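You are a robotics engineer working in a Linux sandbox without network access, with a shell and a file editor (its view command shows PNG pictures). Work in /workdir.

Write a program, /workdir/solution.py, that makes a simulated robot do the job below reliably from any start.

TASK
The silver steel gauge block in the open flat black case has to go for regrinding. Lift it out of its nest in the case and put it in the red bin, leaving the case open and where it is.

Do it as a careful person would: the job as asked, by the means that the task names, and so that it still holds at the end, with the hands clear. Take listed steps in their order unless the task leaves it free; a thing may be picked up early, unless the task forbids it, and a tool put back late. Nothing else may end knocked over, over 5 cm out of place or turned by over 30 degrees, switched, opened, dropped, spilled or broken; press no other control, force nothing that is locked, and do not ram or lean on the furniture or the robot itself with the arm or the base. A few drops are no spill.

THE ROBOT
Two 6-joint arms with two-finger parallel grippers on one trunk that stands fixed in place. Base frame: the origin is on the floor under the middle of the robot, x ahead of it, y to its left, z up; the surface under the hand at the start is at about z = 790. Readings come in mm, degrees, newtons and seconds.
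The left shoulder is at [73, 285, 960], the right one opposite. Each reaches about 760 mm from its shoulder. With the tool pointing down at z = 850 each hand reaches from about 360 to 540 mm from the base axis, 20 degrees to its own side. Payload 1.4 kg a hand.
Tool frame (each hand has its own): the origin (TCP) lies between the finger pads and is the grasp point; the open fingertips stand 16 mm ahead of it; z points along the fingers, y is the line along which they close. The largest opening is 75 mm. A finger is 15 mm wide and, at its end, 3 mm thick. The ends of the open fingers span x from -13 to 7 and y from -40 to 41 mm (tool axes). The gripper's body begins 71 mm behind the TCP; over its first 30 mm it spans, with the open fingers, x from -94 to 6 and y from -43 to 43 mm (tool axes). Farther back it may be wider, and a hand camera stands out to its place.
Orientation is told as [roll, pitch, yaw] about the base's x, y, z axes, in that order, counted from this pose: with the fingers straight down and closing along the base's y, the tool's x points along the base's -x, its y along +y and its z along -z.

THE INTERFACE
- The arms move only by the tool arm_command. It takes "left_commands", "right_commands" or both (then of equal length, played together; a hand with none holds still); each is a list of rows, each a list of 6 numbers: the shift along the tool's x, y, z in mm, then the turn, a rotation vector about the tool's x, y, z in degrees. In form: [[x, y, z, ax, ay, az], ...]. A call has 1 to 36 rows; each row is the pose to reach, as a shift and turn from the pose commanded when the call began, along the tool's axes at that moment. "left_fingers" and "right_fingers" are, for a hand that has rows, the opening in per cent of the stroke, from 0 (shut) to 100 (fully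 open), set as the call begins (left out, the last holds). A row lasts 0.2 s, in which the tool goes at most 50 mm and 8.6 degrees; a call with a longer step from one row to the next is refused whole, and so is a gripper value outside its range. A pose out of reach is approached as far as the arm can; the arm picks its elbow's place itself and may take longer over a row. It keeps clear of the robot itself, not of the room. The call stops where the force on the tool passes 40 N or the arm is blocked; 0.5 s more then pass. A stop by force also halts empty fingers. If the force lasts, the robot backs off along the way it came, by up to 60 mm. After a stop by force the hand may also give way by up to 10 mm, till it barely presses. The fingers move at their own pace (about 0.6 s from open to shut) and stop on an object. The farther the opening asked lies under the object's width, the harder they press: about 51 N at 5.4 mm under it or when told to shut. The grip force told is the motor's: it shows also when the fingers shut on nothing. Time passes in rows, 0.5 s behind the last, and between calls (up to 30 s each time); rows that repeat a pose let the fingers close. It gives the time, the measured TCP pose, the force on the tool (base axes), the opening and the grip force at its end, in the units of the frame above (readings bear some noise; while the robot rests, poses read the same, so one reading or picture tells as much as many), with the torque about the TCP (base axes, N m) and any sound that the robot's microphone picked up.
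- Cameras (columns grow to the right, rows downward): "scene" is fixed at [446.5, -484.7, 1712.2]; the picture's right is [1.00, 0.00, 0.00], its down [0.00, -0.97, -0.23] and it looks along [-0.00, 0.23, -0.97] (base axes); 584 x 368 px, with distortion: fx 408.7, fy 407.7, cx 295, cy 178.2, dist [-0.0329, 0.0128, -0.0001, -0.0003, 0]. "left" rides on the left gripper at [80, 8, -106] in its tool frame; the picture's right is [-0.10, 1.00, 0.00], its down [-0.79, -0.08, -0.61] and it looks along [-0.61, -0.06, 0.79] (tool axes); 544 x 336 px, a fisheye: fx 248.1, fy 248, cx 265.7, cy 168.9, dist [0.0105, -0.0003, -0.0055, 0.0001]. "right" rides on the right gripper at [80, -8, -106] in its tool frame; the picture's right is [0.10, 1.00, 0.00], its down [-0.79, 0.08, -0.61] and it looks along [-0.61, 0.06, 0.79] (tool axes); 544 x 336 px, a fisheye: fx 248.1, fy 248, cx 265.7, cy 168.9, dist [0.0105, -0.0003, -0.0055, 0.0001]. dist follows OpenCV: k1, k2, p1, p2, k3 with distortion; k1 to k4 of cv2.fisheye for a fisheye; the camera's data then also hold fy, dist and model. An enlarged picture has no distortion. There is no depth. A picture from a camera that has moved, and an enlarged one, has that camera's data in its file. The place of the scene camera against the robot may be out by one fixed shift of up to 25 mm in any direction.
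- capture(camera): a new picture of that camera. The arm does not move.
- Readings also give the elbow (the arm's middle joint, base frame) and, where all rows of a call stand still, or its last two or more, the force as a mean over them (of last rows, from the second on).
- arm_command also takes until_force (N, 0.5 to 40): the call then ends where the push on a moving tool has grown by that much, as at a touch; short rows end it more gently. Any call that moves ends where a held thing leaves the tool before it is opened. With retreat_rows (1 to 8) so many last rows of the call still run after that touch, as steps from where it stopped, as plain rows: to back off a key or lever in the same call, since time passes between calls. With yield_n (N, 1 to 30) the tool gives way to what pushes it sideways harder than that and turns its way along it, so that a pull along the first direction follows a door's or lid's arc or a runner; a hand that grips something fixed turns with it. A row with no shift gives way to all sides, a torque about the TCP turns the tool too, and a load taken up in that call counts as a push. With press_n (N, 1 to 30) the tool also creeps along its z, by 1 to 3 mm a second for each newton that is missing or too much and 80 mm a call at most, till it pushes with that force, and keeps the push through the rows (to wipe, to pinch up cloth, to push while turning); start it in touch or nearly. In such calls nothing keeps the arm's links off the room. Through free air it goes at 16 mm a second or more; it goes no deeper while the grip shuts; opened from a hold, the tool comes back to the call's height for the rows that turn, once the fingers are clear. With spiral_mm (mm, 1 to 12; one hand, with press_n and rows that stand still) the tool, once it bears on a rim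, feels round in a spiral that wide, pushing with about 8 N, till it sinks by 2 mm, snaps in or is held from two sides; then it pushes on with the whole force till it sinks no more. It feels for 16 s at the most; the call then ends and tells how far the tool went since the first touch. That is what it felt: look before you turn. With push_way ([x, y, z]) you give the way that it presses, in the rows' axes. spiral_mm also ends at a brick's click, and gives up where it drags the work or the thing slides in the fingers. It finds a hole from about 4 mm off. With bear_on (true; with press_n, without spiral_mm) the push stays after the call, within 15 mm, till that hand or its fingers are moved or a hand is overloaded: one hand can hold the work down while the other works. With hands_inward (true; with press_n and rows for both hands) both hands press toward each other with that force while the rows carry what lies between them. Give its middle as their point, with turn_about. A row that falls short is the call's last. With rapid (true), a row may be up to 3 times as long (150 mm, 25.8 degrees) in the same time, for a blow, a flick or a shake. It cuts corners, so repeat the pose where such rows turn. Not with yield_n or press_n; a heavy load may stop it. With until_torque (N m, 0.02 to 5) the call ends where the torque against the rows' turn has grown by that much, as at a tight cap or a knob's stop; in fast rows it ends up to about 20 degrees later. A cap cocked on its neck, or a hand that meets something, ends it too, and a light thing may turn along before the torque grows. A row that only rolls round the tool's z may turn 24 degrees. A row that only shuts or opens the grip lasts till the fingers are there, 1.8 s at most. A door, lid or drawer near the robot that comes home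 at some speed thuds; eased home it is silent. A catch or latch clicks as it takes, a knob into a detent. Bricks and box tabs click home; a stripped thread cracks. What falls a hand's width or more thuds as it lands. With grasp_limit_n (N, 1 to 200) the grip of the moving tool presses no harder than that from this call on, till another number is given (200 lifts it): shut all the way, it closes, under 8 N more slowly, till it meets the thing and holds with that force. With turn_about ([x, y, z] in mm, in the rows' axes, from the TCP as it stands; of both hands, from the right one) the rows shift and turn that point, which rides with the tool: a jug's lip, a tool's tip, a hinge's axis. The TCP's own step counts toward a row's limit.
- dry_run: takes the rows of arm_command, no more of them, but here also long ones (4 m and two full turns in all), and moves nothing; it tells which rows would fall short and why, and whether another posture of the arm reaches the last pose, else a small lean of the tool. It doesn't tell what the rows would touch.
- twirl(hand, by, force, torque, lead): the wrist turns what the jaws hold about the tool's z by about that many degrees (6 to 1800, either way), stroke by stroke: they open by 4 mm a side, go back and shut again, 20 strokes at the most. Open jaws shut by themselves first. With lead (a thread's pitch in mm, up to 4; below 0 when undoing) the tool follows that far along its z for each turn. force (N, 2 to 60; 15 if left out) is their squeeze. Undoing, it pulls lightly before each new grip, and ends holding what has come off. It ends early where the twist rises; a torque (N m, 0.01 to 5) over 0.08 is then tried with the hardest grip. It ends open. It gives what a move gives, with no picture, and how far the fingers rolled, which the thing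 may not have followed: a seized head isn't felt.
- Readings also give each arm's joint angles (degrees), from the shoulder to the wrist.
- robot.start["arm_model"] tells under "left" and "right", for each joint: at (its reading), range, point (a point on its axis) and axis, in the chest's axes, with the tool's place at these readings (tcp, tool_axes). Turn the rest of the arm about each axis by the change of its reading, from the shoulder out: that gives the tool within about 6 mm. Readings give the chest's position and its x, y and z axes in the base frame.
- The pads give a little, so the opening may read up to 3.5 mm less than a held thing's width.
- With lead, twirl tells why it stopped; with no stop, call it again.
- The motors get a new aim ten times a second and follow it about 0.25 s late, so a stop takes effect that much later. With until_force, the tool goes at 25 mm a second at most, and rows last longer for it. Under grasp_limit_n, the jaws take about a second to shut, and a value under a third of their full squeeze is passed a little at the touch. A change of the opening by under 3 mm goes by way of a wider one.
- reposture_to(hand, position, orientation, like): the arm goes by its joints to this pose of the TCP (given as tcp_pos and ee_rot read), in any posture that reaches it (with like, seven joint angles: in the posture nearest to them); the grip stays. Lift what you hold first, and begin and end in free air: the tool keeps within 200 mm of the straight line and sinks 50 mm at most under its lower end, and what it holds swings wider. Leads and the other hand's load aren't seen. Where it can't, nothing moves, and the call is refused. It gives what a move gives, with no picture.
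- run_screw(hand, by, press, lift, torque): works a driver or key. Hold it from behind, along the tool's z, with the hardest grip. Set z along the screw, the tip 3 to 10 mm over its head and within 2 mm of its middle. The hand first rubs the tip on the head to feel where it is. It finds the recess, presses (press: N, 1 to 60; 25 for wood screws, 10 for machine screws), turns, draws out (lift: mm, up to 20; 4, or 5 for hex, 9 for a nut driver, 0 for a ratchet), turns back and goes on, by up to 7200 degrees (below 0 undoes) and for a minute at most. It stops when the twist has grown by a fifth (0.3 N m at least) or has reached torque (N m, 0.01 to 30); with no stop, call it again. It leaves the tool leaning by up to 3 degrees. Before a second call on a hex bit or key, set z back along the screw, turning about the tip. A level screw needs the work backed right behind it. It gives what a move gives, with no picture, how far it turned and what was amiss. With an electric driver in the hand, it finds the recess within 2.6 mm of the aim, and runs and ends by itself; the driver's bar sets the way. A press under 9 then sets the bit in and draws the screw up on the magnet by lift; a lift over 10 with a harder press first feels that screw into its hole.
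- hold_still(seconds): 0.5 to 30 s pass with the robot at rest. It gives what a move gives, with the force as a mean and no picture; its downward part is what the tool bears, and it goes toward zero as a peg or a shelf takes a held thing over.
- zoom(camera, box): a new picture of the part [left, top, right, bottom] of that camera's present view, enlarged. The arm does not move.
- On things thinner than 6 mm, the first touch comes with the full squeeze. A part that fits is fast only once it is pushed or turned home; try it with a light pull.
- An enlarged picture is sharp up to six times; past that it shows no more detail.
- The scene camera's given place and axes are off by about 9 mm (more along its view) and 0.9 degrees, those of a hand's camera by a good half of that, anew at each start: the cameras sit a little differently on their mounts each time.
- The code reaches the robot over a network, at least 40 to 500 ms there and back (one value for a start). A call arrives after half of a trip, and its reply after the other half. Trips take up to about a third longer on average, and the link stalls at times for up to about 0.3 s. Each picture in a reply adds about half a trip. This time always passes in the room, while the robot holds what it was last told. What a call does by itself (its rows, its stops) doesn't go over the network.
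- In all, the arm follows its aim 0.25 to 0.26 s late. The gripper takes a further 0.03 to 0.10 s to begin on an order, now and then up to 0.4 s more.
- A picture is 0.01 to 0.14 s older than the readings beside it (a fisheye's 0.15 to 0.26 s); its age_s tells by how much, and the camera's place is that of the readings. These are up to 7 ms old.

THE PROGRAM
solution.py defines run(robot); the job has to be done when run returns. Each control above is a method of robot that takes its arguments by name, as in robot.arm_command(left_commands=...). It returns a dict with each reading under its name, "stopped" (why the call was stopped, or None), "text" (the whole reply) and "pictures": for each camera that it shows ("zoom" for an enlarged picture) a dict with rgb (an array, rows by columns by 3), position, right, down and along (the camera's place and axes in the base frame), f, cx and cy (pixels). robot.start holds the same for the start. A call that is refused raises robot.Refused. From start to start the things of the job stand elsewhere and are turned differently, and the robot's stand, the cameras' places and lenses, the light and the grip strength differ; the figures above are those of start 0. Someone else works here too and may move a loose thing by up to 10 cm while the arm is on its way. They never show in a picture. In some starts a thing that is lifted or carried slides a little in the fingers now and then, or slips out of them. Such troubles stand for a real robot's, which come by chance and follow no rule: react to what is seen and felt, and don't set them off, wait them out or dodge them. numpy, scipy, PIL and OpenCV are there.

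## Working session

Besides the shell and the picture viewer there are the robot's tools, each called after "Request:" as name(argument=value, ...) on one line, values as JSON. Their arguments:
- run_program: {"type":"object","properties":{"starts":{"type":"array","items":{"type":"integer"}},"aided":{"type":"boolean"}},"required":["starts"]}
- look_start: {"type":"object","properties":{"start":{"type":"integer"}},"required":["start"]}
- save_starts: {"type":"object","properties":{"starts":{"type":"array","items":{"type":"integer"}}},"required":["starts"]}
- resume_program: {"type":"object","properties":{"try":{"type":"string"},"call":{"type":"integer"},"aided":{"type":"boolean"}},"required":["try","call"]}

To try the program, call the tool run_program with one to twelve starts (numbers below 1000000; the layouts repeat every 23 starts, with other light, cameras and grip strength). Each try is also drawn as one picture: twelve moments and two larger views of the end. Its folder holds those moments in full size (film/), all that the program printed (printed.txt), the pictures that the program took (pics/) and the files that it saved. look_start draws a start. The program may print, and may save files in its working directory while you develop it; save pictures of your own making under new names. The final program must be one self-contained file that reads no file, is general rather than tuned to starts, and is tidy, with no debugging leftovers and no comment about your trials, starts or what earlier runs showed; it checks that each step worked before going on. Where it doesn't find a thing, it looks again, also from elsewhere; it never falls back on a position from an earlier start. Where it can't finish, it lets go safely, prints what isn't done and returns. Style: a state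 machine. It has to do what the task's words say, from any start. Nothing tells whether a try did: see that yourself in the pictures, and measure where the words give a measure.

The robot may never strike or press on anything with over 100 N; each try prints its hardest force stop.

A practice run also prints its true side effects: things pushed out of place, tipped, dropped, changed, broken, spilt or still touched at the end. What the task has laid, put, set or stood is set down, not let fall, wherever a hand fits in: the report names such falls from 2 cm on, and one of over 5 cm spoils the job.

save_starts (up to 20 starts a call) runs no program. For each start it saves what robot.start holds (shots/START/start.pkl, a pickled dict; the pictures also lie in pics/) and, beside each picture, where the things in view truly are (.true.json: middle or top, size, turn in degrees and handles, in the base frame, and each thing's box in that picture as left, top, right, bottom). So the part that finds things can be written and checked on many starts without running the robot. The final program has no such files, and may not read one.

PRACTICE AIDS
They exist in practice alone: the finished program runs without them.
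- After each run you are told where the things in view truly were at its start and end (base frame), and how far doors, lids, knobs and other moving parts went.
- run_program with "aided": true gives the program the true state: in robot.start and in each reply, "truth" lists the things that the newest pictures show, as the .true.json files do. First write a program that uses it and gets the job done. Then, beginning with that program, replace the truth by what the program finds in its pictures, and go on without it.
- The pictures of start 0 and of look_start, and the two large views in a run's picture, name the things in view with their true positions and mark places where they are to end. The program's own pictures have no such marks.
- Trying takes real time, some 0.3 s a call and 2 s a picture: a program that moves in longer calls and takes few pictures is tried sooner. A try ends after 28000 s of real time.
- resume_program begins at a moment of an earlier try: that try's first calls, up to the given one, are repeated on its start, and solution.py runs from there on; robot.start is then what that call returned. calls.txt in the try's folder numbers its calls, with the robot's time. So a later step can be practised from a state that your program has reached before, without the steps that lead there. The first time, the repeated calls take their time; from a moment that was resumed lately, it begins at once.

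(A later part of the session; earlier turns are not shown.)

```bash
cd /workdir && cat -n dev/p4_job.py | sed -n 1,290p
```

```text
     1	
     2	
     3	# ---------------------------------------------------------------- the robot
     4	
     5	STROKE = 75.0
     6	ROW_MM, ROW_DEGREES, MAX_ROWS = 26.0, 4.8, 36
     7	RISING_LAG = (6.0, 15.0, 1.8)                # how far a rising hand trails its command: out, up, tilt
     8	MOST_OVERTRAVEL = 18.0                       # the soft arm presses with about a newton per mm of it
     9	DRAG_PRESS = 6.0                             # how far under the top of a block the fingertips aim to drag it
    10	PAD_GIVE = 1.2                               # the opening reads this much under a held width
    11	LEFT_REST = np.array([290.0, 270.0, 1000.0])
    12	REST = pose_at([290, -330, 1000, 5, 0, 0])
    13	ASIDE = [pose_at([230, -440, 1010, 0, 0, 0]), pose_at([250, -170, 1010, 0, 0, 0])]
    14	OVER_TABLE = [pose_at([x, y, 1020, 20, 0, 0]) for x, y in ((470, -330), (450, -120), (420, -510), (390, 20))]
    15	
    16	
    17	def read_pose(reading, hand):
    18	    turn = Rotation.from_euler("xyz", reading[f"{hand}_ee_rot"], degrees=True)
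    19	    return Pose(reading[f"{hand}_tcp_pos"], turn.as_matrix() @ DOWN)
    20	
    21	
    22	def rows_for(start, poses):
    23	    steps = (start.inverse() @ pose for pose in poses)
    24	    return [np.r_[step.p, rotation_vector(step.R)].round(3).tolist() for step in steps]
    25	
    26	
    27	def ahead_of_lag(pose):
    28	    """What to command for a rising hand to get to a pose, as far as the reach allows."""
    29	    out, up, tilt = RISING_LAG
    30	    lag = np.r_[out * unit((pose.p - ARM_BASE)[:2]), up, tilt, 0, 0]
    31	    aims = (pose_at(stance_of(pose) + share * lag) for share in (1, 0.7, 0.4))
    32	    return next((aim for aim in aims if strain(aim.p, aim.R) < 10), pose)
    33	
    34	
    35	def arm_solids(reading):
    36	    """Convex pieces that cover both hands and forearms."""
    37	    solids, joint = [], box(45, 45, -45, 45)
    38	    for hand in ("left", "right"):
    39	        tool = read_pose(reading, hand)
    40	        wrist, _, ahead = wrist_of(tool.p, tool.R)
    41	        solids += [tool(HAND + HAND_PER_GAP * STROKE)]
    42	        solids += [np.vstack([wrist + joint, end + joint]) for end in (reading[f"{hand}_elbow"], wrist + 50 * ahead)]
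    43	    return solids
    44	
    45	
    46	class Arm:
    47	    """The right arm, its gripper and its camera."""
    48	
    49	    def __init__(self, robot):
    50	        self.robot, self.reading = robot, robot.start
    51	        self.commanded, self.holding = self.pose, False
    52	        self.told_mount = self.pose.inverse() @ View(robot.start["pictures"]["right"]).pose
    53	        self.mount = Fit(self.told_mount, 0.0, 0)
    54	
    55	    @property
    56	    def pose(self):
    57	        return read_pose(self.reading, "right")
    58	
    59	    @property
    60	    def gap(self):
    61	        return self.reading["right_finger_gap"]
    62	
    63	    def play(self, poses, **options):
    64	        """Send one call; False if it was stopped or fell well short."""
    65	        self.reading = self.robot.arm_command(right_commands=rows_for(self.commanded, poses), **options)
    66	        short_of_it = "out of reach" in self.reading["text"] and self.pose.differs(poses[-1], 22, 6)
    67	        whole = not self.reading["stopped"] and not short_of_it
    68	        self.commanded = poses[-1] if whole else self.pose
    69	        self.holding = self.holding and self.gap > min(FLAT) / 2
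    70	        return whole
    71	
    72	    def move(self, *waypoints, pace=1.0):
    73	        """Go smoothly through the waypoints; False if the arm did not get there."""
    74	        stances = np.array([stance_of(pose) for pose in (self.commanded, *waypoints)])
    75	        legs = np.diff(stances, axis=0)
    76	        turns = abs(np.diff(bearing(stances))) + np.linalg.norm(legs[:, 3:], axis=1)
    77	        rows = np.maximum(np.linalg.norm(legs[:, :3], axis=1) / ROW_MM, turns / ROW_DEGREES) / pace
    78	        marks = np.r_[0, np.cumsum(rows + 1e-6)]
    79	        t = np.r_[np.linspace(0, 1, int(marks[-1]) + 3)[1:], 1]
    80	        poses = [pose_at([np.interp(at, marks, column) for column in stances.T])
    81	                 for at in marks[-1] * t * t * (3 - 2 * t)]
    82	        return all(self.play(poses[i:i + MAX_ROWS]) for i in range(0, len(poses), MAX_ROWS))
    83	
    84	    def rise(self, *waypoints, pace=1.0):
    85	        """Take up the joints' friction, then go up through the waypoints."""
    86	        return self.move(*[ahead_of_lag(pose) for pose in (self.pose, *waypoints)], pace=pace)
    87	
    88	    def travel(self, goal):
    89	        """Get clear of everything on the table if need be, then go to a pose in free air."""
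    90	        here = stance_of(self.pose)
    91	        if here[2] < TABLE_Z + CLEAR - 20:
    92	            lifts = [pose_at(np.r_[here[:2] - back * (here[:2] - ARM_BASE[:2]), TABLE_Z + CLEAR, here[3] + tilt, here[4:]])
    93	                     for back, tilt in ((0, 0), (0.02, 5), (0.05, 10), (0.1, 15))]
    94	            if not self.rise(min(lifts, key=lambda pose: strain(pose.p, pose.R))):
    95	                return False
    96	        return self.move(ahead_of_lag(goal))
    97	
    98	    def line_up(self, goal):
    99	        """Shift sideways till the reading is at a goal along the line on which the fingers close."""
   100	        for _ in range(5):
   101	            miss = goal.local(self.pose.p)[1]
   102	            if abs(miss) < 0.8 or not self.play([self.commanded.nudged(np.r_[-miss * goal.R[:2, 1], 0, 0, 0, 0])] * 2):
   103	                break
   104	
   105	    def sink(self, goal):
   106	        """Go down gently to a goal or onto what is in the way."""
   107	        lead = self.commanded.p - self.pose.p
   108	        for _ in range(4):
   109	            miss = self.pose.step_to(goal)
   110	            aim = self.commanded.nudged(miss)
   111	            if miss[2] > -1.2 or np.linalg.norm(aim.p - goal.p - lead) > MOST_OVERTRAVEL:
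   112	                break
   113	            if not self.move(aim, pace=0.35) or self.pose.step_to(goal)[2] < 0.7 * miss[2]:
   114	                break
   115	
   116	    def lower(self, goal):
   117	        """Sink to a goal, then ease off; returns the height left over it."""
   118	        self.sink(goal)
   119	        self.move(self.pose)
   120	        return self.pose.p[2] - goal.p[2]
   121	
   122	    def set_gap(self, gap):
   123	        self.holding = False
   124	        self.play([self.commanded] * 4, right_fingers=float(np.clip(100 * gap / STROKE, 0, 100)))
   125	
   126	    def calibrate(self):
   127	        """Measure the camera's mount on the fingertips, keeping the clearest fit."""
   128	        view = View(self.robot.capture(camera="right")["pictures"]["right"])
   129	        fingers = fit_fingers(view, view.pose @ self.told_mount.inverse(), self.gap)
   130	        print("      fingers", fingers and (round(fingers.share, 2), fingers.count, self.told_mount.step_to(fingers.pose.inverse() @ view.pose).round(1)))  # DEV
   131	        if fingers and fingers.share > self.mount.share:
   132	            self.mount = fingers._replace(pose=fingers.pose.inverse() @ view.pose)
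   133	
   134	    def view(self, picture):
   135	        """A hand picture with the camera's measured mount, the hand itself blanked out."""
   136	        view = View(picture)
   137	        tool = view.pose @ self.told_mount.inverse()
   138	        view.pose = tool @ self.mount.pose
   139	        view.hide([tool(solid) for solid in hand_solids(self.gap, self.holding)], 6 if self.mount.share else 18)
   140	        return view
   141	
   142	    def look(self):
   143	        return self.view(self.robot.capture(camera="right")["pictures"]["right"])
   144	
   145	    def look_closely(self, view, point, radius):
   146	        """An enlargement of the part of the present view round a point; None if it is out of sight."""
   147	        part = view.part_round(point, radius)
   148	        return part and self.view(self.robot.zoom(camera="right", box=part)["pictures"]["zoom"])
   149	
   150	    def look_at(self, points, nearest, bin_pose=None):
   151	        """Go to where the hand camera has the points in clear view, and look."""
   152	        lens = View(self.robot.start["pictures"]["right"])
   153	        lens.pose = self.mount.pose
   154	        lens.hide(hand_solids(self.gap, self.holding), 6)
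   155	        self.travel(plan_vantage(lens, points, nearest, bin_pose))
   156	        return self.look()
   157	
   158	
   159	# ---------------------------------------------------------------- the job
   160	
   161	class Job:
   162	    """The state machine. Each state is a method that returns the name of the next one."""
   163	
   164	    MOST_VISITS = {"survey": 14, "view_block": 40, "search": 4}
   165	    VIEWPOINTS = [(None, "scene")] + [(pose, "scene") for pose in ASIDE] + [(pose, "hand") for pose in OVER_TABLE]
   166	
   167	    def __init__(self, robot):
   168	        self.robot, self.arm = robot, Arm(robot)
   169	        self.visits = Counter()
   170	        self.table = WORK_MIDDLE                   # these four as the hand camera last saw them
   171	        self.bin = self.case = self.block = None
   172	        self.bin_from_above = None                 # the bin as the hand camera saw it from over it
   173	        self.red_in_scene = 0.0                    # each scene pixel's last vote for being bin
   174	        self.front_known = False                   # whether the bin's low front has been told from its back
   175	        self.nested = False                        # whether the block lies level on the floor of the case
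   176	        self.sizes = (FLAT,)                       # the ways in which the block may be lying
   177	        self.patches, self.places = [], []         # where to look next for the case, and for the block
   178	        self.grasp = self.release = self.held = None
   179	        self.drag_by = None                        # set while the block is to be drawn free, not grasped
   180	        self.problems = []
   181	
   182	    def run(self):
   183	        state = "clear_left_arm"
   184	        while state:
   185	            self.visits[state] += 1
   186	            if self.visits[state] > self.MOST_VISITS.get(state, 10):
   187	                state = self.fail(f"no progress at the step '{state}'")
   188	            print(f"{self.arm.reading['time']:6.1f} s  {state}")
   189	            try:
   190	                state = getattr(self, state)()
   191	            except self.robot.Refused as refusal:
   192	                self.problems.append(f"the robot refused a call at the step '{state}': {refusal}")
   193	                state = {"put_back": "rest", "rest": "report"}.get(state, "put_back")
   194	
   195	    def fail(self, problem):
   196	        self.problems.append(problem)
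   197	        return "put_back"
   198	
   199	    # ------------------------------------------------------------ seeing
   200	
   201	    def scene(self, part=None):
   202	        """A scene picture or an enlarged part of it, the arms blanked out."""
   203	        if part:
   204	            view = View(self.robot.zoom(camera="scene", box=part)["pictures"]["zoom"])
   205	        else:
   206	            view = View(self.robot.capture(camera="scene")["pictures"]["scene"])
   207	        view.hide(arm_solids(self.arm.reading), 6)
   208	        return view
   209	
   210	    def bin_has_moved(self):
   211	        """Whether red and bare table have changed places since the scene camera last showed them."""
   212	        before, now = self.red_in_scene, bin_images(self.scene())[1]
   213	        moved = (before * now < -0.5).sum() > 300
   214	        print("      scene change", (before * now < -0.5).sum())  # DEV
   215	        self.red_in_scene = now if moved else np.where(abs(now) > 0.5, now, before)
   216	        return moved
   217	
   218	    def scene_shows_block_in_bin(self):
   219	        view = self.scene()
   220	        bin_pose = find_bin(view)
   221	        part = bin_pose and view.part_round(bin_pose.p, 130)
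   222	        if not part:
   223	            return False
   224	        close = self.scene(part)
   225	        spots = spot_blocks(close, bin_pose.slid(0, 0, z=FLOOR), 120, self.sizes, bin_pose)
   226	        fits = [fit_block(close, spot, False) for spot in spots[:4]]
   227	        print("      scene blocks", [(s.size, bin_pose.local(f.pose.p).round(), round(f.share, 2), f.count) for s, f in zip(spots, fits)])  # DEV
   228	        return any(is_block(fit, CLEARLY) and in_bin(bin_pose, fit.pose.p) for fit in fits)
   229	
   230	    def measure_block(self, view, rough, nested, least):
   231	        """Fit the block in an enlarged picture; True if at least that share of its outline is seen."""
   232	        close = self.arm.look_closely(view, rough.pose.p, 32)
   233	        fit = close and fit_block(close, rough, nested)
   234	        print("      block", rough.size, nested, fit and (fit.pose.p.round(1), round(fit.share, 2), fit.count, rough.pose.step_to(fit.pose).round(1)))  # DEV
   235	        if not fit or not is_block(fit, least) or fit.pose.differs(rough.pose, 30, 35):
   236	            return False
   237	        self.block, self.nested = Block(fit.pose, rough.size), nested
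   238	        return True
   239	
   240	    def find_block(self, view, point):
   241	        """Spot and measure the block round a point in a hand view, trying the tray first."""
   242	        floor = self.table.under(point).slid(0, 0, z=FLOOR)
   243	        spots = spot_blocks(self.arm.look_closely(view, floor.p, 120) or view, floor, 120, self.sizes, self.bin)
   244	        return any(self.measure_block(view, rough, False, CLEARLY)
   245	                   for rough in sorted(spots[:4], key=lambda spot: not in_tray(self.case, spot.pose.p)))
   246	
   247	    def sight_block(self, place):
   248	        """Look at a place from above, and measure the block if it is seen round there."""
   249	        inside = self.bin if in_bin(self.bin, place.p) else None
   250	        view = self.arm.look_at(place(rectangle(25, 25, 0) if inside else rectangle(40, 60, 0)), 230, inside)
   251	        case = follow_case(view, self.case)
   252	        if not case and np.linalg.norm(place.p - self.case.p) < 100:
   253	            case = find_case(view, self.case)
   254	        bin_pose = follow_bin(view, seen_beside(self.bin, case) if case else self.bin, self.front_known)
   255	        self.table = (bin_pose if inside else case) or bin_pose or case or self.table
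   256	        self.bin, self.case = bin_pose or seen_beside(self.bin, self.table), case or seen_beside(self.case, self.table)
   257	        print("      sight", place.p.round(), "bin", bin_pose and bin_pose.p.round(1), "case", case and case.p.round(1))  # DEV
   258	        if not self.find_block(view, place.p):
   259	            return False
   260	        level = self.case.footprint(self.block.pose).slid(0, 0, z=FLOOR + self.block.size[2])
   261	        if case and in_tray(case, level.p) and not level.differs(self.block.pose, 8, 7):
   262	            self.block, self.nested = Block(level, self.block.size), True
   263	        return True
   264	
   265	    def follow_block(self):
   266	        """Look again and update case and block, if in sight; False if they are no longer where they were."""
   267	        view, rough = self.arm.look(), self.block
   268	        if not view.shows(view.project(rough.pose.p[None]), 25)[0]:
   269	            return True
   270	        if in_tray(self.case, rough.pose.p):
   271	            case = follow_case(view, self.case)
   272	            print("      case", case and self.case.step_to(case).round(1))  # DEV
   273	            if not case:
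   274	                return False
   275	            rough, self.case, self.table = rough.seen_from(self.case).carried_by(case), case, case
   276	        return self.measure_block(view, rough, self.nested, STILL_THERE)
   277	
   278	    # ------------------------------------------------------------ moving
   279	
   280	    def back_out(self, frame, plan, stage):
   281	        """Leave along a planned way in, from a stage of it."""
   282	        return self.arm.rise(*[frame @ pose for pose in plan.poses[min(stage + 1, STAGES - 1):]])
   283	
   284	    def can_release(self):
   285	        """Plan the way into the bin for the block as it is or will be held."""
   286	        self.release = plan_release(self.bin_from_above, self.front_known, self.held, self.grasp.width)
   287	        print("      release", round(self.release.cost), round(self.release.clearance, 1), stance_of(self.bin_from_above @ self.release.poses[0]).round())  # DEV
   288	        return self.release.clearance > 4
   289	
   290	    def look_again(self, stage):
```

```bash
cd /workdir && cat -n dev/p4_job.py | sed -n 290,545p; cat dev/wrap.py dev/inject.py
```

```text
   290	    def look_again(self, stage):
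   291	        """Give up the grasp at a stage of it, and look for the block anew."""
   292	        self.back_out(self.block.pose, self.grasp, stage)
   293	        self.places = [self.table.under(self.block.pose.p), self.case]
   294	        return "view_block"
   295	
   296	    def leave_bin(self, stage):
   297	        """Give up the way into the bin at a stage of it."""
   298	        if stage < STAGES - 1:
   299	            self.back_out(self.bin, self.release, stage)
   300	        return "view_bin" if self.arm.holding else self.slipped()
   301	
   302	    def slipped(self):
   303	        """The block has left the fingers, most likely under the hand."""
   304	        print("the block has slipped out of the fingers")
   305	        self.block = self.held.carried_by(self.arm.pose)
   306	        return "verify"
   307	
   308	    # ------------------------------------------------------------ states
   309	
   310	    def clear_left_arm(self):
   311	        """Take the idle arm out of the way and out of the scene camera's view."""
   312	        left = read_pose(self.arm.reading, "left")
   313	        if left.p[1] < LEFT_REST[1] - 50:
   314	            count = int(np.linalg.norm(LEFT_REST - left.p) / ROW_MM) + 1
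   315	            poses = [Pose(p, left.R) for p in np.linspace(left.p, LEFT_REST, count + 1)[1:]]
   316	            self.arm.reading = self.robot.arm_command(left_commands=rows_for(left, poses))
   317	            if self.arm.reading["stopped"]:
   318	                return self.fail("the left arm could not be moved aside")
   319	        return "survey"
   320	
   321	    def survey(self):
   322	        """Get rough places of bin and case, from one more viewpoint each time."""
   323	        pose, camera = self.VIEWPOINTS[(self.visits["survey"] - 1) % len(self.VIEWPOINTS)]
   324	        if pose and (camera == "hand" or not self.arm.holding):
   325	            self.arm.travel(pose)
   326	        view = self.scene() if camera == "scene" else self.arm.look()
   327	        if camera == "scene":
   328	            self.red_in_scene = bin_images(view)[1]
   329	        if not self.bin:
   330	            found = find_bin(view)
   331	            self.bin = found and levelled(found)
   332	        self.patches = self.patches or black_patches(view)[:3]
   333	        print("      survey", self.bin and self.bin.p.round(), [p.p.round() for p in self.patches])  # DEV
   334	        if not self.bin or not (self.case or self.patches):
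   335	            return "survey"
   336	        return "view_bin" if self.arm.mount.share else "calibrate"
   337	
   338	    def calibrate(self):
   339	        """Measure where the hand camera sits, from the fingertips seen against the table."""
   340	        self.arm.set_gap(STROKE)
   341	        for pose in OVER_TABLE:
   342	            self.arm.travel(pose)
   343	            self.arm.calibrate()
   344	            if self.arm.mount.share > 0.95:
   345	                break
   346	        return "view_bin" if self.arm.mount.share else self.fail("the hand camera does not show the fingertips")
   347	
   348	    def view_bin(self):
   349	        """Measure the bin with the hand camera."""
   350	        loaded = self.arm.holding
   351	        view = self.arm.look_at(self.bin(BIN_SHAPE.corners), 280)
   352	        if loaded and not self.arm.holding:
   353	            return self.slipped()
   354	        aimed_at, self.bin = self.bin, find_bin(view, self.bin)
   355	        if not self.bin:
   356	            return "survey"
   357	        self.table = self.bin_from_above = self.bin
   358	        self.front_known = shows_front(view, self.bin)
   359	        print("      bin", self.bin.p.round(1), WORK_MIDDLE.step_to(self.bin)[3:].round(1), self.front_known)  # DEV
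   360	        if np.linalg.norm(levelled(self.bin).p - levelled(aimed_at).p) > 70:
   361	            return "view_bin"
   362	        if loaded:
   363	            return "enter_bin" if self.can_release() else self.fail("the hand cannot reach the floor of the bin")
   364	        return "view_block" if self.case else "view_case"
   365	
   366	    def view_case(self):
   367	        """Find the open case with the hand camera, at the next black patch."""
   368	        if not self.patches:
   369	            return "survey"
   370	        patch = self.patches.pop(0)
   371	        self.case = find_case(self.arm.look_at(patch(rectangle(110, 100, 0)), 260), patch)
   372	        print("      case", self.case and (self.case.p.round(1), WORK_MIDDLE.step_to(self.case)[3:].round(1)))  # DEV
   373	        if not self.case:
   374	            return "view_case"
   375	        self.table, self.places = self.case, [self.case]
   376	        return "view_block"
   377	
   378	    def view_block(self):
   379	        """Look for the block at the next likely place."""
   380	        if not self.places:
   381	            return "search"
   382	        if not self.sight_block(self.places.pop(0)):
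   383	            return "view_block"
   384	        return "check_case" if in_bin(self.bin, self.block.pose.p) else "plan"
   385	
   386	    def search(self):
   387	        """List more places: what the scene camera shows, and a ring round where the block should be."""
   388	        self.arm.travel(ASIDE[self.visits["search"] % len(ASIDE)])
   389	        spots = spot_blocks(self.scene(), WORK_MIDDLE, 420, self.sizes, levelled(self.bin))
   390	        last = self.table.under((self.block.pose if self.block else self.case).p)
   391	        ring = [last.slid(0, 0, yaw).slid(70 + 50 * self.visits["search"], 0) for yaw in range(0, 360, 60)]
   392	        places = [self.table.under(spot.pose.p) for spot in spots[:3]] + [self.case] + ring
   393	        self.places = [place for place in places if in_work_area(place.p)]
   394	        return "view_block"
   395	
   396	    def plan(self):
   397	        """Choose how to take the block and how to put it down, before touching anything."""
   398	        site = Site(self.block, self.table, self.case, self.bin)
   399	        self.grasp, self.drag_by = site.plan_grasp(), None
   400	        print("      grasp", round(self.grasp.cost), round(self.grasp.clearance, 1), round(self.grasp.gap), stance_of(self.block.pose @ self.grasp.poses[0]).round())  # DEV
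   401	        if self.grasp.clearance < 1.5 + self.visits["grip"]:
   402	            press = site.plan_press()
   403	            print("      press", round(press.cost), round(press.clearance, 1), stance_of(self.block.pose @ press.poses[0]).round(), site.way_into_the_open().round())  # DEV
   404	            if press.clearance > 0:
   405	                self.grasp, self.drag_by = press, site.way_into_the_open()
   406	                return "approach"
   407	        if self.grasp.clearance < 0:
   408	            return self.fail("the hand cannot get at the block where it lies")
   409	        self.held = Block(self.grasp.poses[0].inverse(), self.block.size)
   410	        return "approach" if self.can_release() else self.fail("the hand cannot reach the floor of the bin")
   411	
   412	    def approach(self):
   413	        """Come down to just over the block in stages, looking again at each."""
   414	        self.arm.set_gap(self.grasp.gap)
   415	        for stage in (7, 5, 3, 1):
   416	            goal = self.block.pose @ self.grasp.poses[stage]
   417	            arrived = self.arm.travel(goal) if stage == 7 else self.arm.move(goal)
   418	            if stage in (5, 3) and self.bin_has_moved():
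   419	                self.look_again(stage)
   420	                return "view_bin"
   421	            if not arrived or not self.follow_block():
   422	                return self.look_again(stage)
   423	        return "grip" if self.drag_by is None else "drag"
   424	
   425	    def drag(self):
   426	        """Draw the block into the open with the fingertips on its top."""
   427	        self.arm.line_up(self.block.pose @ self.grasp.poses[1])
   428	        self.arm.sink((self.block.pose @ self.grasp.poses[0]).nudged(np.r_[0, 0, -DRAG_PRESS, 0, 0, 0]))
   429	        self.arm.look()  # DEV
   430	        step = np.r_[self.drag_by, 0, 0, 0]
   431	        self.arm.move(self.arm.commanded.nudged(step), pace=0.2)
   432	        self.arm.look()  # DEV
   433	        self.block = Block(self.block.pose.nudged(step), self.block.size)
   434	        return self.look_again(0)
   435	
   436	    def grip(self):
   437	        """Line the fingers up with the block, lower them to its floor and shut them."""
   438	        for _ in range(4):
   439	            near = self.block.pose @ self.grasp.poses[1]
   440	            print("      near", near.local(self.arm.pose.p).round(1))  # DEV
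   441	            if abs(near.local(self.arm.pose.p)[1]) < 1.5:
   442	                break
   443	            self.arm.line_up(near)
   444	            if not self.follow_block():
   445	                return self.look_again(1)
   446	        goal = self.block.pose @ self.grasp.poses[0]
   447	        if self.arm.lower(goal.nudged(np.r_[0, 0, 0.5, 0, 0, 0])) > 5:
   448	            return self.look_again(0)
   449	        print("      at", self.arm.pose.step_to(goal).round(1), self.arm.reading["right_force"])  # DEV
   450	        self.arm.look()  # DEV
   451	        self.arm.set_gap(0)
   452	        print("      gap", self.arm.gap, self.grasp.width)  # DEV
   453	        if abs(self.arm.gap + PAD_GIVE - self.grasp.width) > 1.5:
   454	            self.arm.set_gap(self.grasp.gap)
   455	            return self.look_again(0)
   456	        self.arm.holding = True
   457	        return "lift"
   458	
   459	    def lift(self):
   460	        """Lift the block straight out of its place, then up to where it clears everything."""
   461	        risen = self.arm.rise(self.block.pose @ self.grasp.poses[1], pace=0.5)
   462	        print("      risen", (self.block.pose @ self.grasp.poses[1]).step_to(self.arm.pose).round(1))  # DEV
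   463	        risen = risen and self.back_out(self.block.pose, self.grasp, 1)
   464	        if not self.arm.holding:
   465	            return self.slipped()
   466	        return "enter_bin" if risen else self.fail("the block could not be lifted")
   467	
   468	    def enter_bin(self):
   469	        """Carry the block over the bin and down into it in stages, checking the bin's place at each."""
   470	        self.bin = self.bin_from_above
   471	        for stage in (7, 5, 3):
   472	            goal = self.bin @ self.release.poses[stage]
   473	            arrived = self.arm.travel(goal) if stage == 7 else self.arm.move(goal)
   474	            seen = arrived and self.arm.holding and follow_bin(self.arm.look(), self.bin, self.front_known)
   475	            print("      bin", seen and self.bin.step_to(seen).round(1), "off", goal.step_to(self.arm.pose).round(1))  # DEV
   476	            if seen and (stage == 7 or not seen.differs(self.bin, 15, 4)):
   477	                self.bin = self.table = seen
   478	            elif stage > 3 or not arrived or not self.arm.holding:
   479	                return self.leave_bin(stage)
   480	        return "set_down"
   481	
   482	    def set_down(self):
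   483	        """Lower the block onto the floor of the bin, let go and leave."""
   484	        goal = self.bin @ self.release.poses[0]
   485	        above = self.arm.lower(goal.nudged(np.r_[0, 0, -3, 0, 0, 0]))
   486	        print("      at", self.arm.pose.step_to(goal).round(1), self.arm.reading["right_force"])  # DEV
   487	        self.arm.look()  # DEV
   488	        if self.arm.holding and above > 12:
   489	            return self.leave_bin(0)
   490	        self.block = self.held.carried_by(self.arm.pose)
   491	        self.arm.set_gap(self.release.gap)
   492	        self.arm.rise(*[self.bin @ pose for pose in self.release.poses[1:4]])
   493	        self.sizes = (FLAT, ON_SIDE, ON_END)
   494	        seen = self.find_block(self.arm.look(), self.block.pose.p) and in_bin(self.bin, self.block.pose.p)
   495	        self.back_out(self.bin, self.release, 3)
   496	        return "check_case" if seen else "verify"
   497	
   498	    def verify(self):
   499	        """See the block lie in the bin, any way up; else look for it where it left the hand."""
   500	        self.sizes = (FLAT, ON_SIDE, ON_END)
   501	        self.arm.travel(ASIDE[0])
   502	        self.arm.set_gap(STROKE)
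   503	        if self.scene_shows_block_in_bin():
   504	            return "check_case"
   505	        self.places = [self.table.under(self.block.pose.p), self.case, self.bin.slid(0, 50), self.bin.slid(0, -50)]
   506	        return "view_block"
   507	
   508	    def check_case(self):
   509	        """See that the case is still open and in its place."""
   510	        view = self.arm.look_at(self.case(CASE_SHAPE.corners), 250)
   511	        case = follow_case(view, self.case) or find_case(view, self.case)
   512	        print("      case", case and self.case.step_to(case).round(1))  # DEV
   513	        if not case or levelled(case).differs(levelled(self.case), 50, 30):
   514	            self.problems.append("the case is not seen open in its place")
   515	        return "rest"
   516	
   517	    def put_back(self):
   518	        """The job cannot be finished: a block in the hand is set down where it was taken."""
   519	        if self.arm.holding:
   520	            if self.arm.travel(self.block.pose @ self.grasp.poses[-1]):
   521	                self.arm.move(*[self.block.pose @ pose for pose in self.grasp.poses[-2:0:-1]])
   522	                self.arm.lower(self.block.pose @ self.grasp.poses[0])
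   523	                self.arm.set_gap(self.grasp.gap)
   524	                self.back_out(self.block.pose, self.grasp, 0)
   525	        return "rest"
   526	
   527	    def rest(self):
   528	        """Take the hand clear of the table."""
   529	        self.arm.travel(REST)
   530	        self.scene()  # DEV
   531	        return "report"
   532	
   533	    def report(self):
   534	        for problem in self.problems:
   535	            print(f"not done: {problem}")
   536	        if not self.problems:
   537	            print("done: the gauge block lies in the red bin, and the case is open in its place")
   538	
   539	
   540	def run(robot):
   541	    Job(robot).run()


import pickle as _pk
class _Log:
    def __init__(s,r): s.r=r; s.start=r.start; s.Refused=r.Refused; s.log=[('start',{},r.start)]; s.T={}; s.see(r.start)
    def see(s,rep):
        for t in rep.get('truth') or []:
            if 'centre' in t and t['name'] in('gauge block','rework bin','gauge case'):
                k=(t['centre'],t.get('yaw'),t.get('tilt'))
                if s.T.get(t['name'])!=k and (t['name'] in s.T) and (t['name']!='gauge block' or k[0][2]<830): print('      TRUTH',t['name'],k)
                s.T[t['name']]=k
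    def __getattr__(s,n):
        def f(**k):
            rep=getattr(s.r,n)(**k); s.log.append((n,k,rep)); s.see(rep)
            if rep.get('stopped') or 'out of reach' in rep['text'] or 'sound' in rep['text']: print('      CALL',len(s.log)-1,rep.get('stopped'),[l for l in rep['text'].split('\n') if 'reach' in l or 'sound' in l],rep.get('right_tcp_pos'),rep.get('right_finger_gap'))
            return rep
        return f
_run=run
def run(robot):
    np.set_printoptions(suppress=True,legacy='1.25')
    L=_Log(robot)
    import io,contextlib
    out=io.StringIO()
    try:
        with contextlib.redirect_stdout(out): _run(L)
    finally:
        _pk.dump(L.log,open('log.pkl','wb')); open('log.txt','w').write(out.getvalue())
        lines=out.getvalue().splitlines()
        print(' '.join(l.split()[-1] for l in lines if l[6:10]==' s  ')[:700])
        print('\n'.join(l for l in lines if l[:1].isalpha())[:500])


# dev only: let the block go at some place to practise the recovery
_lift=Job.lift
def _inj(self):
    if self.visits['lift']>1: return _lift(self)
    rng=np.random.default_rng(int(abs(sum(self.robot.start['right_tcp_pos']))*10)+SALT); a=self.arm
    kind=KINDS[rng.integers(len(KINDS))]
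    a.rise(self.block.pose@self.grasp.poses[1],pace=0.5)
    if kind=='lift':
        k=rng.integers(2,8); a.rise(*[self.block.pose@p for p in self.grasp.poses[2:k+1]]); note=k
    elif kind=='carry':
        self.back_out(self.block.pose,self.grasp,1); f=rng.uniform(0.05,0.6); note=round(f,2)
        a.move(pose_at((1-f)*stance_of(a.commanded)+f*stance_of(ahead_of_lag(self.bin@self.release.poses[-1]))))
    else:
        x,y=[(0,-52),(-20,-52),(15,-52),(0,-58),(-28,-30),(0,-66),(-20,50)][rng.integers(7)]; note=(x,y)
        d=self.case.R@(np.r_[x,y,0]-self.case.local(self.block.pose.p)*[1,1,0])
        a.move(a.commanded.nudged(np.r_[d,0,0,0])); a.line_up((self.block.pose@self.grasp.poses[1]).nudged(np.r_[d,0,0,0]))
        a.lower((self.block.pose@self.grasp.poses[0]).nudged(np.r_[d+[0,0,12],0,0,0]))
    print('inject',kind,note)
    a.play([a.commanded]*4,right_fingers=100*(self.grasp.width+2)/75); a.holding=False
    return self.slipped()
Job.lift=_inj
SALT=0; KINDS=['wall']
```

```bash
cd /workdir && cat runs/022_start48/log.txt | cut -c1-220; echo ------; cat runs/022_start47/log.txt | cut -c1-220; cat dev/t24.py; cat dev/ed.py
```

```text
   0.0 s  clear_left_arm
   0.0 s  survey
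      survey [ 525. -445.  790.] [array([ 660., -130.,  790.])]
   0.0 s  calibrate
      fingers (1.0, 114, array([-5.4, -6.6, 13.9,  0. , -0.1, -0. ]))
   4.4 s  view_bin
      bin [ 490.7 -444.   779.1] [ -10.     2.  -157.7] True
   7.2 s  view_case
      case (array([ 582.1, -144.8,  771.3]), array([-3.4,  4.7,  0.9]))
  11.0 s  view_block
      sight [ 582. -145.  771.] bin None case [ 590.6 -145.5  775.6]
      block (30.0, 20.0, 9.0) False (array([ 589.4, -181.1,  793.1]), 1.0, 82, array([-1.2,  0.9,  3. ,  0.1,  0.6, -0. ]))
  12.6 s  plan
      grasp 10 7.5 35 [ 586. -181.  799.   26.   -7.   10.]
      release 5 23.0 [ 492. -435.  805.    5.  -14.   49.]
  12.6 s  approach
      scene change 0
      case [2.9 4.2 0.5 0.4 2.2 0.2]
      block (30.0, 20.0, 9.0) True (array([ 593.9, -178.1,  791.2]), 0.8, 66, array([ 1.1, -0.9,  0.8,  0. , -0. , -0.3]))
      scene change 0
      case [ 4.3  2.9  1.8  0.1 -0.5 -0.3]
      block (30.0, 20.0, 9.0) True (array([ 597.8, -175.6,  793.7]), 1.0, 82, array([-0.1, -0.4,  0.7,  0. , -0.2,  0.4]))
      case [ 2.3  1.7  0.5 -0.4 -0.  -0.2]
      block (30.0, 20.0, 9.0) True (array([ 599.5, -174.1,  794.1]), 1.0, 82, array([-0.4, -0.3, -0.3, -0. , -0.1,  0.2]))
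  25.5 s  grip
      near [-3.4  0.  -7.4]
      at [-0.8 -0.6 -1.7 -0.3  0.4 -0.1] [0.4, 1.2, -1.2]
      TRUTH gauge block ([600.0, -169.0, 798.0], -91.0, 0)
      gap 18.9 20.0
  30.4 s  lift
      TRUTH gauge block ([601.0, -169.0, 821.0], -91.0, 0)
      TRUTH gauge block ([579.0, -163.0, 828.0], -91.0, 0)
      TRUTH gauge block ([579.0, -162.0, 828.0], -91.0, 0)
      TRUTH gauge block ([576.0, -162.0, 818.0], -91.0, 0)
      TRUTH gauge block ([577.0, -162.0, 818.0], -91.0, 1)
inject wall (-28, -30)
      TRUTH gauge block ([580.0, -162.0, 798.0], -91.0, 0)
the block has slipped out of the fingers
  40.0 s  verify
      scene blocks [((20.0, 9.0, 30.0), array([121.,  72.,  34.]), 0.26, 12), ((20.0, 9.0, 30.0), array([121.,  57.,  34.]), 0.22, 10), ((20.0, 9.0, 30.0), array([120.,  97.,  34.]), 0.3, 14), ((20.0, 9.0, 30.0), array([
  49.0 s  view_block
      sight [ 573. -167.  782.] bin None case [ 565.2 -147.   756. ]
      block (30.0, 20.0, 9.0) False (array([ 565.6, -167.7,  770.1]), 0.34, 28, array([-1.6,  3.3,  0. , -0.6,  0.2, -0.9]))
      block (20.0, 9.0, 30.0) False (array([ 543.8, -173.5,  792.8]), 0.52, 24, array([-1.9,  2.9, -1. , -0.1,  2.7,  2.1]))
      block (30.0, 9.0, 20.0) False (array([ 560.5, -174.9,  782.1]), 0.38, 24, array([  1. ,  -1.3,  -0. ,  -1. ,   0.6, -24.1]))
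      block (20.0, 9.0, 30.0) False (array([ 621.5, -181.8,  785.7]), 0.46, 21, array([  1.1,   0.1,  -0.4,   1. ,   1.7, -16.6]))
  54.0 s  view_block
      sight [ 600. -137.  778.] bin None case [ 590.1 -140.7  776.6]
      block (30.0, 20.0, 9.0) False (array([ 568.8, -171.9,  795.5]), 1.0, 82, array([-1.8,  0.1,  3.5, -0. ,  0.6, -1.5]))
  57.4 s  plan
      grasp 5 9.0 38 [ 567. -172.  801.   16.   -6.   13.]
      release 4 23.0 [ 490. -431.  802.    4.  -14.   49.]
  57.4 s  approach
      scene change 0
      case [ 3.  -1.2  0.4 -0.1  1.9 -0.4]
      block (30.0, 20.0, 9.0) True (array([ 573.2, -172.8,  794. ]), 0.98, 80, array([ 1.4,  0.2,  0.7,  0. , -0. ,  0.1]))
      scene change 0
      case [ 5.   3.5  2.4  0.2 -0.1  0.1]
      block (30.0, 20.0, 9.0) True (array([ 578. , -169.5,  797.1]), 1.0, 82, array([-0.2, -0. ,  0.8,  0. , -0.1,  0. ]))
      case [ 0.3  1.6 -3.  -0.5  0.6 -0.2]
      block (30.0, 20.0, 9.0) True (array([ 582.1, -167. ,  795.7]), 0.99, 81, array([ 3.7,  0.6,  1.2,  0.1, -0. ,  0.2]))
  70.7 s  grip
      near [-0.1 -0.5 -9.5]
      TRUTH gauge block ([582.0, -161.0, 798.0], -92.0, 0)
      TRUTH gauge case ([603.0, -129.0, 796.0], -90.0, 0)
      TRUTH gauge case ([603.0, -130.0, 796.0], -90.0, 0)
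      at [-3.7 -1.8 -3.9 -0.3  0.2 -0. ] [8.3, 1.8, 0.4]
      TRUTH gauge block ([582.0, -163.0, 799.0], -92.0, 0)
      gap 18.9 20.0
  78.1 s  lift
      TRUTH gauge block ([588.0, -162.0, 824.0], -92.0, 2)
      risen [ -9.8  -2.7 -19.9  -0.9   3.    0. ]
      CALL 75 None ["right hand out of reach, approached as far as the arm can: row 6 (row 6: the arm can't take that pose from this posture; short by 29.0 mm and 1.0 degrees)"] [581.0, -164.0, 911.8] 18.9
  81.6 s  put_back
      CALL 77 None ["right hand out of reach, approached as far as the arm can: row 3 (row 3: the arm can't take that pose from this posture; short by 4.0 mm and 1.0 degrees)"] [567.4, -165.0, 952.5] 18.9
      TRUTH gauge block ([575.0, -161.0, 813.0], -92.0, 0)
      TRUTH gauge block ([585.0, -162.0, 804.0], -92.0, 1)
      TRUTH gauge block ([584.0, -163.0, 798.0], -92.0, 0)
      TRUTH gauge block ([580.0, -164.0, 799.0], -92.0, 2)
      TRUTH gauge block ([580.0, -165.0, 798.0], -93.0, 0)
  96.6 s  rest
 101.8 s  report
not done: the block could not be lifted
------
   0.0 s  clear_left_arm
   0.0 s  survey
      survey [ 618. -386.  790.] [array([640., -90., 790.])]
   0.0 s  calibrate
      fingers (1.0, 114, array([ 0.2,  2.2,  4.5,  0.1, -0.1, -0.2]))
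   3.8 s  view_bin
      bin [ 639.  -373.1  795.9] [ 0.3 -1.2 -1.7] True
   5.9 s  view_case
      case (array([603.7, -63.8, 792. ]), array([ 3. , -2.7,  1.5]))
   9.6 s  view_block
      sight [604. -64. 792.] bin [ 639.8 -362.3  785. ] case [605.3 -68.  792.8]
      block (30.0, 20.0, 9.0) False (array([ 604.1, -105.9,  806.1]), 1.0, 82, array([-0.2,  0.5,  1.8, -0.1, -0.2, -0.2]))
  11.4 s  plan
      grasp 11 7.0 34 [ 600. -106.  812.   32.   -8.   17.]
      release 11 18.9 [ 663. -380.  824.   23.   18.  -89.]
  11.4 s  approach
      scene change 0
      case [-2.4 -5.3  0.8 -0.1  0.9  0.4]
      block (30.0, 20.0, 9.0) True (array([ 602.5, -111.1,  806.1]), 1.0, 82, array([ 0.3, -0.1,  1. , -0. , -0.1, -0.1]))
      scene change 0
      case [-0.4 -1.6 -0.4 -0.2 -0.1 -0.2]
      block (30.0, 20.0, 9.0) True (array([ 601.1, -112.8,  806.4]), 1.0, 82, array([-0.8, -0.1,  0.5, -0. , -0.2,  0.2]))
      TRUTH gauge block ([590.0, -62.0, 798.0], -84.0, 0)
      case [-0.7 -1.1 -0.1 -0.5 -0.4 -0.5]
      block (30.0, 20.0, 9.0) True (array([ 609.2, -114.1,  806.7]), 0.2, 16, array([ 9.3, -0.3,  0.1,  0. , -0. , -0.3]))
  27.1 s  view_block
      sight [ 601. -112.  792.] bin [ 644.9 -364.   783.8] case [604.7 -68.6 794. ]
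      block (30.0, 20.0, 9.0) False (array([591.4, -51.2, 810.7]), 1.0, 82, array([-1.2, -3.1,  3.4,  0.8,  0.6, -6.1]))
  29.1 s  plan
      grasp 6 9.0 38 [588. -52. 815.  29.  -7.  17.]
      release 10 19.1 [ 663. -384.  823.   24.   17.  -89.]
  29.1 s  approach
      scene change 0
      case [-1.3 -0.3 -2.8  0.2  1.1  0.8]
      block (30.0, 20.0, 9.0) True (array([591.7, -50.6, 805.7]), 1.0, 82, array([ 1.4,  1.1,  0.9,  0. , -0.1, -0. ]))
      scene change 0
      case [-0.1 -4.3 -0.4 -0.  -0.1 -0.4]
      block (30.0, 20.0, 9.0) True (array([590.8, -55.3, 806. ]), 1.0, 82, array([-0.8, -0.5,  0.7,  0. , -0.1,  0. ]))
      case [-0.1 -1.4  0.3 -0.1 -0.6 -0.1]
      block (30.0, 20.0, 9.0) True (array([590. , -56.9, 806.2]), 1.0, 82, array([-0.6, -0.2,  0.1,  0. ,  0.2,  0.2]))
  41.1 s  grip
      near [-1.8  2.  -4.5]
      case [-0.3 -0.4  0.3  0.   0.3  0. ]
      block (30.0, 20.0, 9.0) True (array([589.4, -57.5, 806.8]), 1.0, 82, array([-0.4, -0.2,  0.3,  0. ,  0. , -0. ]))
      near [-3.   0.3 -2.2]
      at [ 0.2 -0.  -1.1 -0.1 -0.1 -0.3] [4.1, 2.6, 1.2]
      TRUTH gauge block ([591.0, -62.0, 798.0], -84.0, 0)
      TRUTH gauge case ([600.0, -77.0, 796.0], -90.0, 0)
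      gap 18.9 20.0
  49.2 s  lift
      TRUTH gauge block ([592.0, -62.0, 821.0], -84.0, 0)
      TRUTH gauge block ([606.0, -143.0, 821.0], -85.0, 1)
      TRUTH gauge block ([604.0, -144.0, 808.0], -85.0, 1)
      TRUTH gauge block ([604.0, -144.0, 808.0], -84.0, 1)
      TRUTH gauge block ([604.0, -144.0, 810.0], -84.0, 1)
      TRUTH gauge block ([604.0, -144.0, 809.0], -84.0, 1)
inject wall (0, -66)
      TRUTH gauge block ([604.0, -144.0, 807.0], -84.0, 0)
the block has slipped out of the fingers
  60.0 s  verify
      scene blocks [((30.0, 20.0, 9.0), array([ 83., 117.,  13.]), 0.28, 23), ((20.0, 9.0, 30.0), array([   9., -122.,   34.]), 0.6, 18), ((20.0, 9.0, 30.0), array([ 87., 121.,  34.]), 0.3, 14), ((30.0, 9.0, 20.0), array
  69.1 s  view_block
      sight [ 605. -140.  789.] bin [ 645.4 -361.8  785.2] case [603.2 -64.3 795.4]
      block (30.0, 20.0, 9.0) False (array([ 608.7, -130.8,  814.2]), 1.0, 82, array([-5. , -2.2,  7.5, -0.3, -0.8,  6.1]))
  74.5 s  plan
      grasp 29 2.0 38 [ 605. -132.  824.   31.    0.    9.]
      press 11 8.1 [ 607. -130.  832.   30.    1.    9.] [  0. -26.  -1.]
  74.5 s  approach
      scene change 0
      block (30.0, 20.0, 9.0) False (array([ 607.3, -135.1,  815.9]), 1.0, 82, array([-1.4, -4.3,  1.7, -0.1,  0.4,  0.4]))
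      scene change 0
      block (30.0, 20.0, 9.0) False (array([ 606.3, -138.6,  815.8]), 1.0, 82, array([-1. , -3.5, -0.2, -0.2,  0.4, -0.2]))
      block (30.0, 20.0, 9.0) False (array([ 605.2, -140.9,  815.4]), 0.93, 76, array([-1. , -2.4, -0.4,  0.2,  0. ,  0. ]))
  87.4 s  drag
      TRUTH gauge block ([605.0, -144.0, 807.0], -84.0, 7)
      TRUTH gauge block ([604.0, -143.0, 805.0], -90.0, 58)
      TRUTH gauge case ([600.0, -80.0, 796.0], -90.0, 0)
      TRUTH gauge block ([603.0, -146.0, 805.0], -90.0, 64)
      TRUTH gauge case ([599.0, -83.0, 796.0], -90.0, 0)
      TRUTH gauge block ([603.0, -146.0, 805.0], -90.0, 72)
      TRUTH gauge block ([604.0, -169.0, 805.0], -86.0, 72)
      TRUTH gauge case ([596.0, -107.0, 796.0], -86.0, 0)
      TRUTH gauge block ([604.0, -165.0, 804.0], -2.0, 90)
  97.8 s  view_block
      sight [ 606. -166.  792.] bin [ 645.5 -362.5  786.9] case None
      block (30.0, 9.0, 20.0) False (array([ 640.5, -127.5,  819.2]), 0.3, 19, array([ 1.8, -1.3,  0.8,  0.9,  0.3, -3.2]))
      block (30.0, 9.0, 20.0) False (array([ 607. , -154.1,  818.7]), 1.0, 64, array([ 0.4, -0.1,  2.5,  0.5,  0.6, -5.5]))
  99.6 s  plan
      grasp 16 5.7 21 [ 603. -155.  818.   33.   -3.    8.]
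      release 12 20.8 [ 665. -382.  824.   24.   16.  -89.]
  99.6 s  approach
      scene change 0
      block (30.0, 9.0, 20.0) False (array([ 604.8, -158.5,  819.1]), 1.0, 64, array([-2.1, -4.4,  0.4, -0.4,  0.6,  0.2]))
      scene change 0
      block (30.0, 9.0, 20.0) False (array([ 604.2, -161. ,  818.5]), 1.0, 64, array([-0.6, -2.5, -0.6, -0.1, -0.1, -0.1]))
      block (30.0, 9.0, 20.0) False (array([ 604.7, -162.9,  818.4]), 0.97, 62, array([ 0.5, -1.9, -0.1,  0.9, -6.1, -0.2]))
 112.1 s  grip
      near [-9.4  3.2 -4.8]
      block (30.0, 9.0, 20.0) False (array([ 604.8, -163.4,  818.6]), 0.92, 59, array([ 0.1, -0.5,  0.2,  0.1,  0.2, -0.1]))
      near [-8.4  0.4 -4.3]
      TRUTH gauge block ([617.0, -163.0, 804.0], -67.0, 90)
      TRUTH gauge case ([607.0, -105.0, 796.0], -83.0, 0)
      TRUTH gauge block ([617.0, -163.0, 804.0], -72.0, 90)
      TRUTH gauge block ([617.0, -163.0, 804.0], -15.0, 90)
 121.7 s  view_block
      sight [ 606. -163.  792.] bin [ 644.7 -364.8  785.8] case [612.3 -94.7 793.8]
      block (30.0, 9.0, 20.0) False (array([ 620.5, -153.6,  819.2]), 1.0, 64, array([-0.7, -1.5,  3.6, -0. ,  1.3,  0.8]))
 123.7 s  plan
      grasp 38 0.2 9 [ 617. -154.  815.   35.   -2.    6.]
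      press 9 9.0 [ 618. -152.  833.   30.    1.    3.] [-4. 26.  1.]
 123.7 s  approach
      scene change 0
      case [-2.  -1.3  0.6 -0.7  1.4  0.6]
      block (30.0, 9.0, 20.0) True (array([ 621.1, -154.2,  817.1]), 1.0, 64, array([ 1.2,  0.2,  0.5,  0. , -0. , -0.1]))
      scene change 0
      case [-1.1 -1.6 -0.9 -0.1  0.2 -0.1]
      block (30.0, 9.0, 20.0) True (array([ 619.8, -156. ,  816.7]), 1.0, 64, array([-0.2, -0.2,  0.5,  0. , -0.1,  0.1]))
      case [-1.2 -1.9 -0.  -0.1  0.1 -0.3]
      block (30.0, 9.0, 20.0) True (array([ 617.9, -158.1,  817.2]), 1.0, 64, array([-0.5, -0.2,  0.5,  0. , -0.1,  0.3]))
 136.6 s  drag
      TRUTH gauge block ([618.0, -162.0, 804.0], 85.0, 91)
      TRUTH gauge block ([619.0, -162.0, 804.0], 87.0, 91)
      TRUTH gauge block ([619.0, -162.0, 804.0], 88.0, 91)
      TRUTH gauge block ([617.0, -158.0, 798.0], 103.0, 180)
 146.6 s  view_block
      sight [ 615. -132.  793.] bin [ 641.9 -366.3  783.5] case [609.6 -96.4 791.4]
      block (30.0, 20.0, 9.0) False (array([ 621.5, -148.9,  809.2]), 1.0, 82, array([-3.2, -1.2,  5.8,  0.8,  0.2, -5.8]))
 148.2 s  plan
      grasp 37 0.1 20 [ 617. -150.  811.   34.    0.    1.]
      press 10 9.0 [ 618. -148.  821.   34.    1.    5.] [-10.  24.   0.]
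 148.2 s  approach
      scene change 0
      case [ 1.4 -3.4  3.   0.2  0.2  0.9]
      block (30.0, 20.0, 9.0) True (array([ 621.1, -153.1,  807.3]), 1.0, 82, array([-2.9, -1.2,  1.3,  0. , -0.2, -0.6]))
      scene change 0
      case [-1.1 -1.4 -0.1 -0.5  0.2 -0.3]
      block (30.0, 20.0, 9.0) True (array([ 619.5, -154.5,  807.8]), 1.0, 82, array([-0.2, -0.1,  0.1,  0.1, -0.2,  0.4]))
      case [-1.2 -0.6 -0.1 -0.1 -0.6 -0.5]
      block (30.0, 20.0, 9.0) True (array([ 618.5, -155.4,  807.2]), 1.0, 82, array([ 0.8, -0.1, -0.7,  0. ,  0.1,  0.5]))
 160.1 s  drag
      TRUTH gauge block ([619.0, -158.0, 798.0], 103.0, 180)
      TRUTH gauge block ([621.0, -157.0, 798.0], 103.0, 180)
      TRUTH gauge block ([619.0, -145.0, 798.0], 103.0, 180)
      TRUTH gauge block ([619.0, -144.0, 798.0], 103.0, 180)
 170.4 s  view_block
      sight [ 609. -131.  794.] bin [ 645.4 -364.6  785. ] case [612.3 -94.6 793.7]
      block (30.0, 20.0, 9.0) False (array([ 623.4, -134. ,  808. ]), 1.0, 82, array([-0.6,  0.3,  2.2,  0.5,  0.4, -5.8]))
 172.2 s  plan
      grasp 15 5.2 30 [ 619. -135.  814.   38.   -0.    3.]
      release 11 19.1 [ 663. -381.  825.   24.   18.  -89.]
 172.2 s  approach
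      scene change 0
      case [-1.2 -4.6  0.9  0.   0.7  0.9]
      block (30.0, 20.0, 9.0) True (array([ 623. , -138.4,  807.5]), 0.98, 80, array([ 0. , -0.1,  1. , -0. , -0.1, -0.4]))
      scene change 0
      case [-0.5 -2.  -1.2 -0.2 -0.1 -0.3]
      block (30.0, 20.0, 9.0) True (array([ 621.8, -140.8,  807.1]), 1.0, 82, array([-0.4, -0.3,  0.6,  0.1, -0.2,  0.3]))
      case [-1.4 -1.1  0.6 -0.3 -0.5 -0.6]
      block (30.0, 20.0, 9.0) True (array([ 620.2, -142.2,  807.4]), 1.0, 82, array([ 0.2, -0.3, -0.6,  0. ,  0. ,  0.5]))
 185.6 s  grip
      near [-9.4  3.  -5.5]
      case [-0.3 -0.   0.1 -0.1 -0.1 -0.1]
      block (30.0, 20.0, 9.0) True (array([ 620.3, -142.2,  807.2]), 1.0, 82, array([ 0.5,  0. , -0.3,  0. , -0. ,  0. ]))
      near [-9.3 -0.5 -5.3]
      TRUTH gauge block ([620.0, -144.0, 798.0], 103.0, 180)
      at [-1.8 -0.2 -1.8 -0.3  0.4 -0.2] [1.0, 1.2, 0.3]
      TRUTH gauge block ([620.0, -145.0, 798.0], 103.0, 180)
      TRUTH gauge case ([607.0, -104.0, 796.0], -83.0, 0)
      gap 18.9 20.0
 191.8 s  lift
      TRUTH gauge block ([619.0, -145.0, 822.0], 103.0, 180)
      risen [ 1.5  0.8  1.7  0.2 -0.2  0.2]
 195.7 s  enter_bin
      bin [ 5.1 -4.   0.7 -0.3 -1.4  1.4] off [ 4.6  0.7 16.1 -0.3 -1.4 -0.7]
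      bin [-2.8 -0.3 -0.8  0.1  0.5 -0.1] off [-1.5  1.4  2.3 -0.2  0.3 -0.4]
      bin [-1.   0.2 -0.3  0.1  0.2 -0.7] off [-3.8  1.6  2.8 -0.   0.5 -0.3]
 204.7 s  set_down
      TRUTH gauge block ([670.0, -384.0, 806.0], 171.0, 151)
      TRUTH gauge block ([668.0, -384.0, 806.0], 171.0, 151)
      at [-2.  -1.4 -0.3  0.1  0.3 -0.2] [-7.0, 1.3, -1.2]
      TRUTH gauge block ([669.0, -383.0, 798.0], 161.0, 180)
      block (20.0, 9.0, 30.0) False (array([ 665.5, -405.2,  830.5]), 0.22, 10, array([ 1.1, -0.8,  0.2,  0.7,  1.3, -7.5]))
      block (30.0, 20.0, 9.0) False (array([ 675.3, -382.5,  808.7]), 1.0, 82, array([-0.1,  1.1, -1. ,  1.1, -0.9,  2. ]))
 216.1 s  check_case
      case [ 2.6 12.9 -1.8  0.8  1.3  0.4]
 222.3 s  rest
 226.1 s  report
done: the gauge block lies in the red bin, and the case is open in its place
# planner over many block places
import sys; sys.path.insert(0,'dev')
from lib import *
rng=np.random.default_rng(int(sys.argv[1])); binp=Pose([558,-457,790],rotation([0,0,171]))
for cx,cy in ((550,-80),(600,-130),(650,-80)):
    case=Pose([cx,cy,790])
    for x,y,yaw,size in [(0,-38,0,FLAT),(-8,-52,-3,FLAT),(0,-56,0,FLAT),(25,-56,0,FLAT),(-25,-56,0,FLAT),(-25,56,0,FLAT),(0,-50,90,FLAT),(-30,-20,90,FLAT),(30,-20,90,FLAT),(0,-48,45,FLAT),(30,-61,0,ON_END),(0,-61,0,ON_SIDE),(0,-81,0,FLAT),(-60,0,0,FLAT),(-56,0,90,FLAT),(0,-120,45,FLAT)]:
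        b=Block(case.slid(x,y,yaw,z=size[2]+(4 if abs(y)<66 and abs(x)<40 else 0)),size); s=Site(b,case,case,binp); t=time.time(); g=s.plan_grasp()
        msg=f'{cx} {(x,y,yaw,size[2])} grasp cost {g.cost:.0f} clr {g.clearance:.1f} w {g.width:.0f} gap {g.gap:.0f} {stance_of(b.pose@g.poses[0]).round()[3:]}'
        if g.clearance<2.5:
            p=s.plan_press(); msg+=f' | press {p.cost:.0f} clr {p.clearance:.1f} {stance_of(b.pose@p.poses[0]).round()[3:]} {s.way_into_the_open().round()}'
        print(msg,f'{time.time()-t:.1f}s')
def sub(p,pairs):
    p='/workdir/dev/'+p; s=open(p).read()
    for a,b in pairs:
        assert s.count(a)==1,(s.count(a),a)
        s=s.replace(a,b)
    open(p,'w').write(s)
def between(p,a,b,new):
    p='/workdir/dev/'+p; s=open(p).read(); assert s.count(a)==1,(s.count(a),a); i=s.index(a); j=s.index(b,i); open(p,'w').write(s[:i]+new+s[j:])
```

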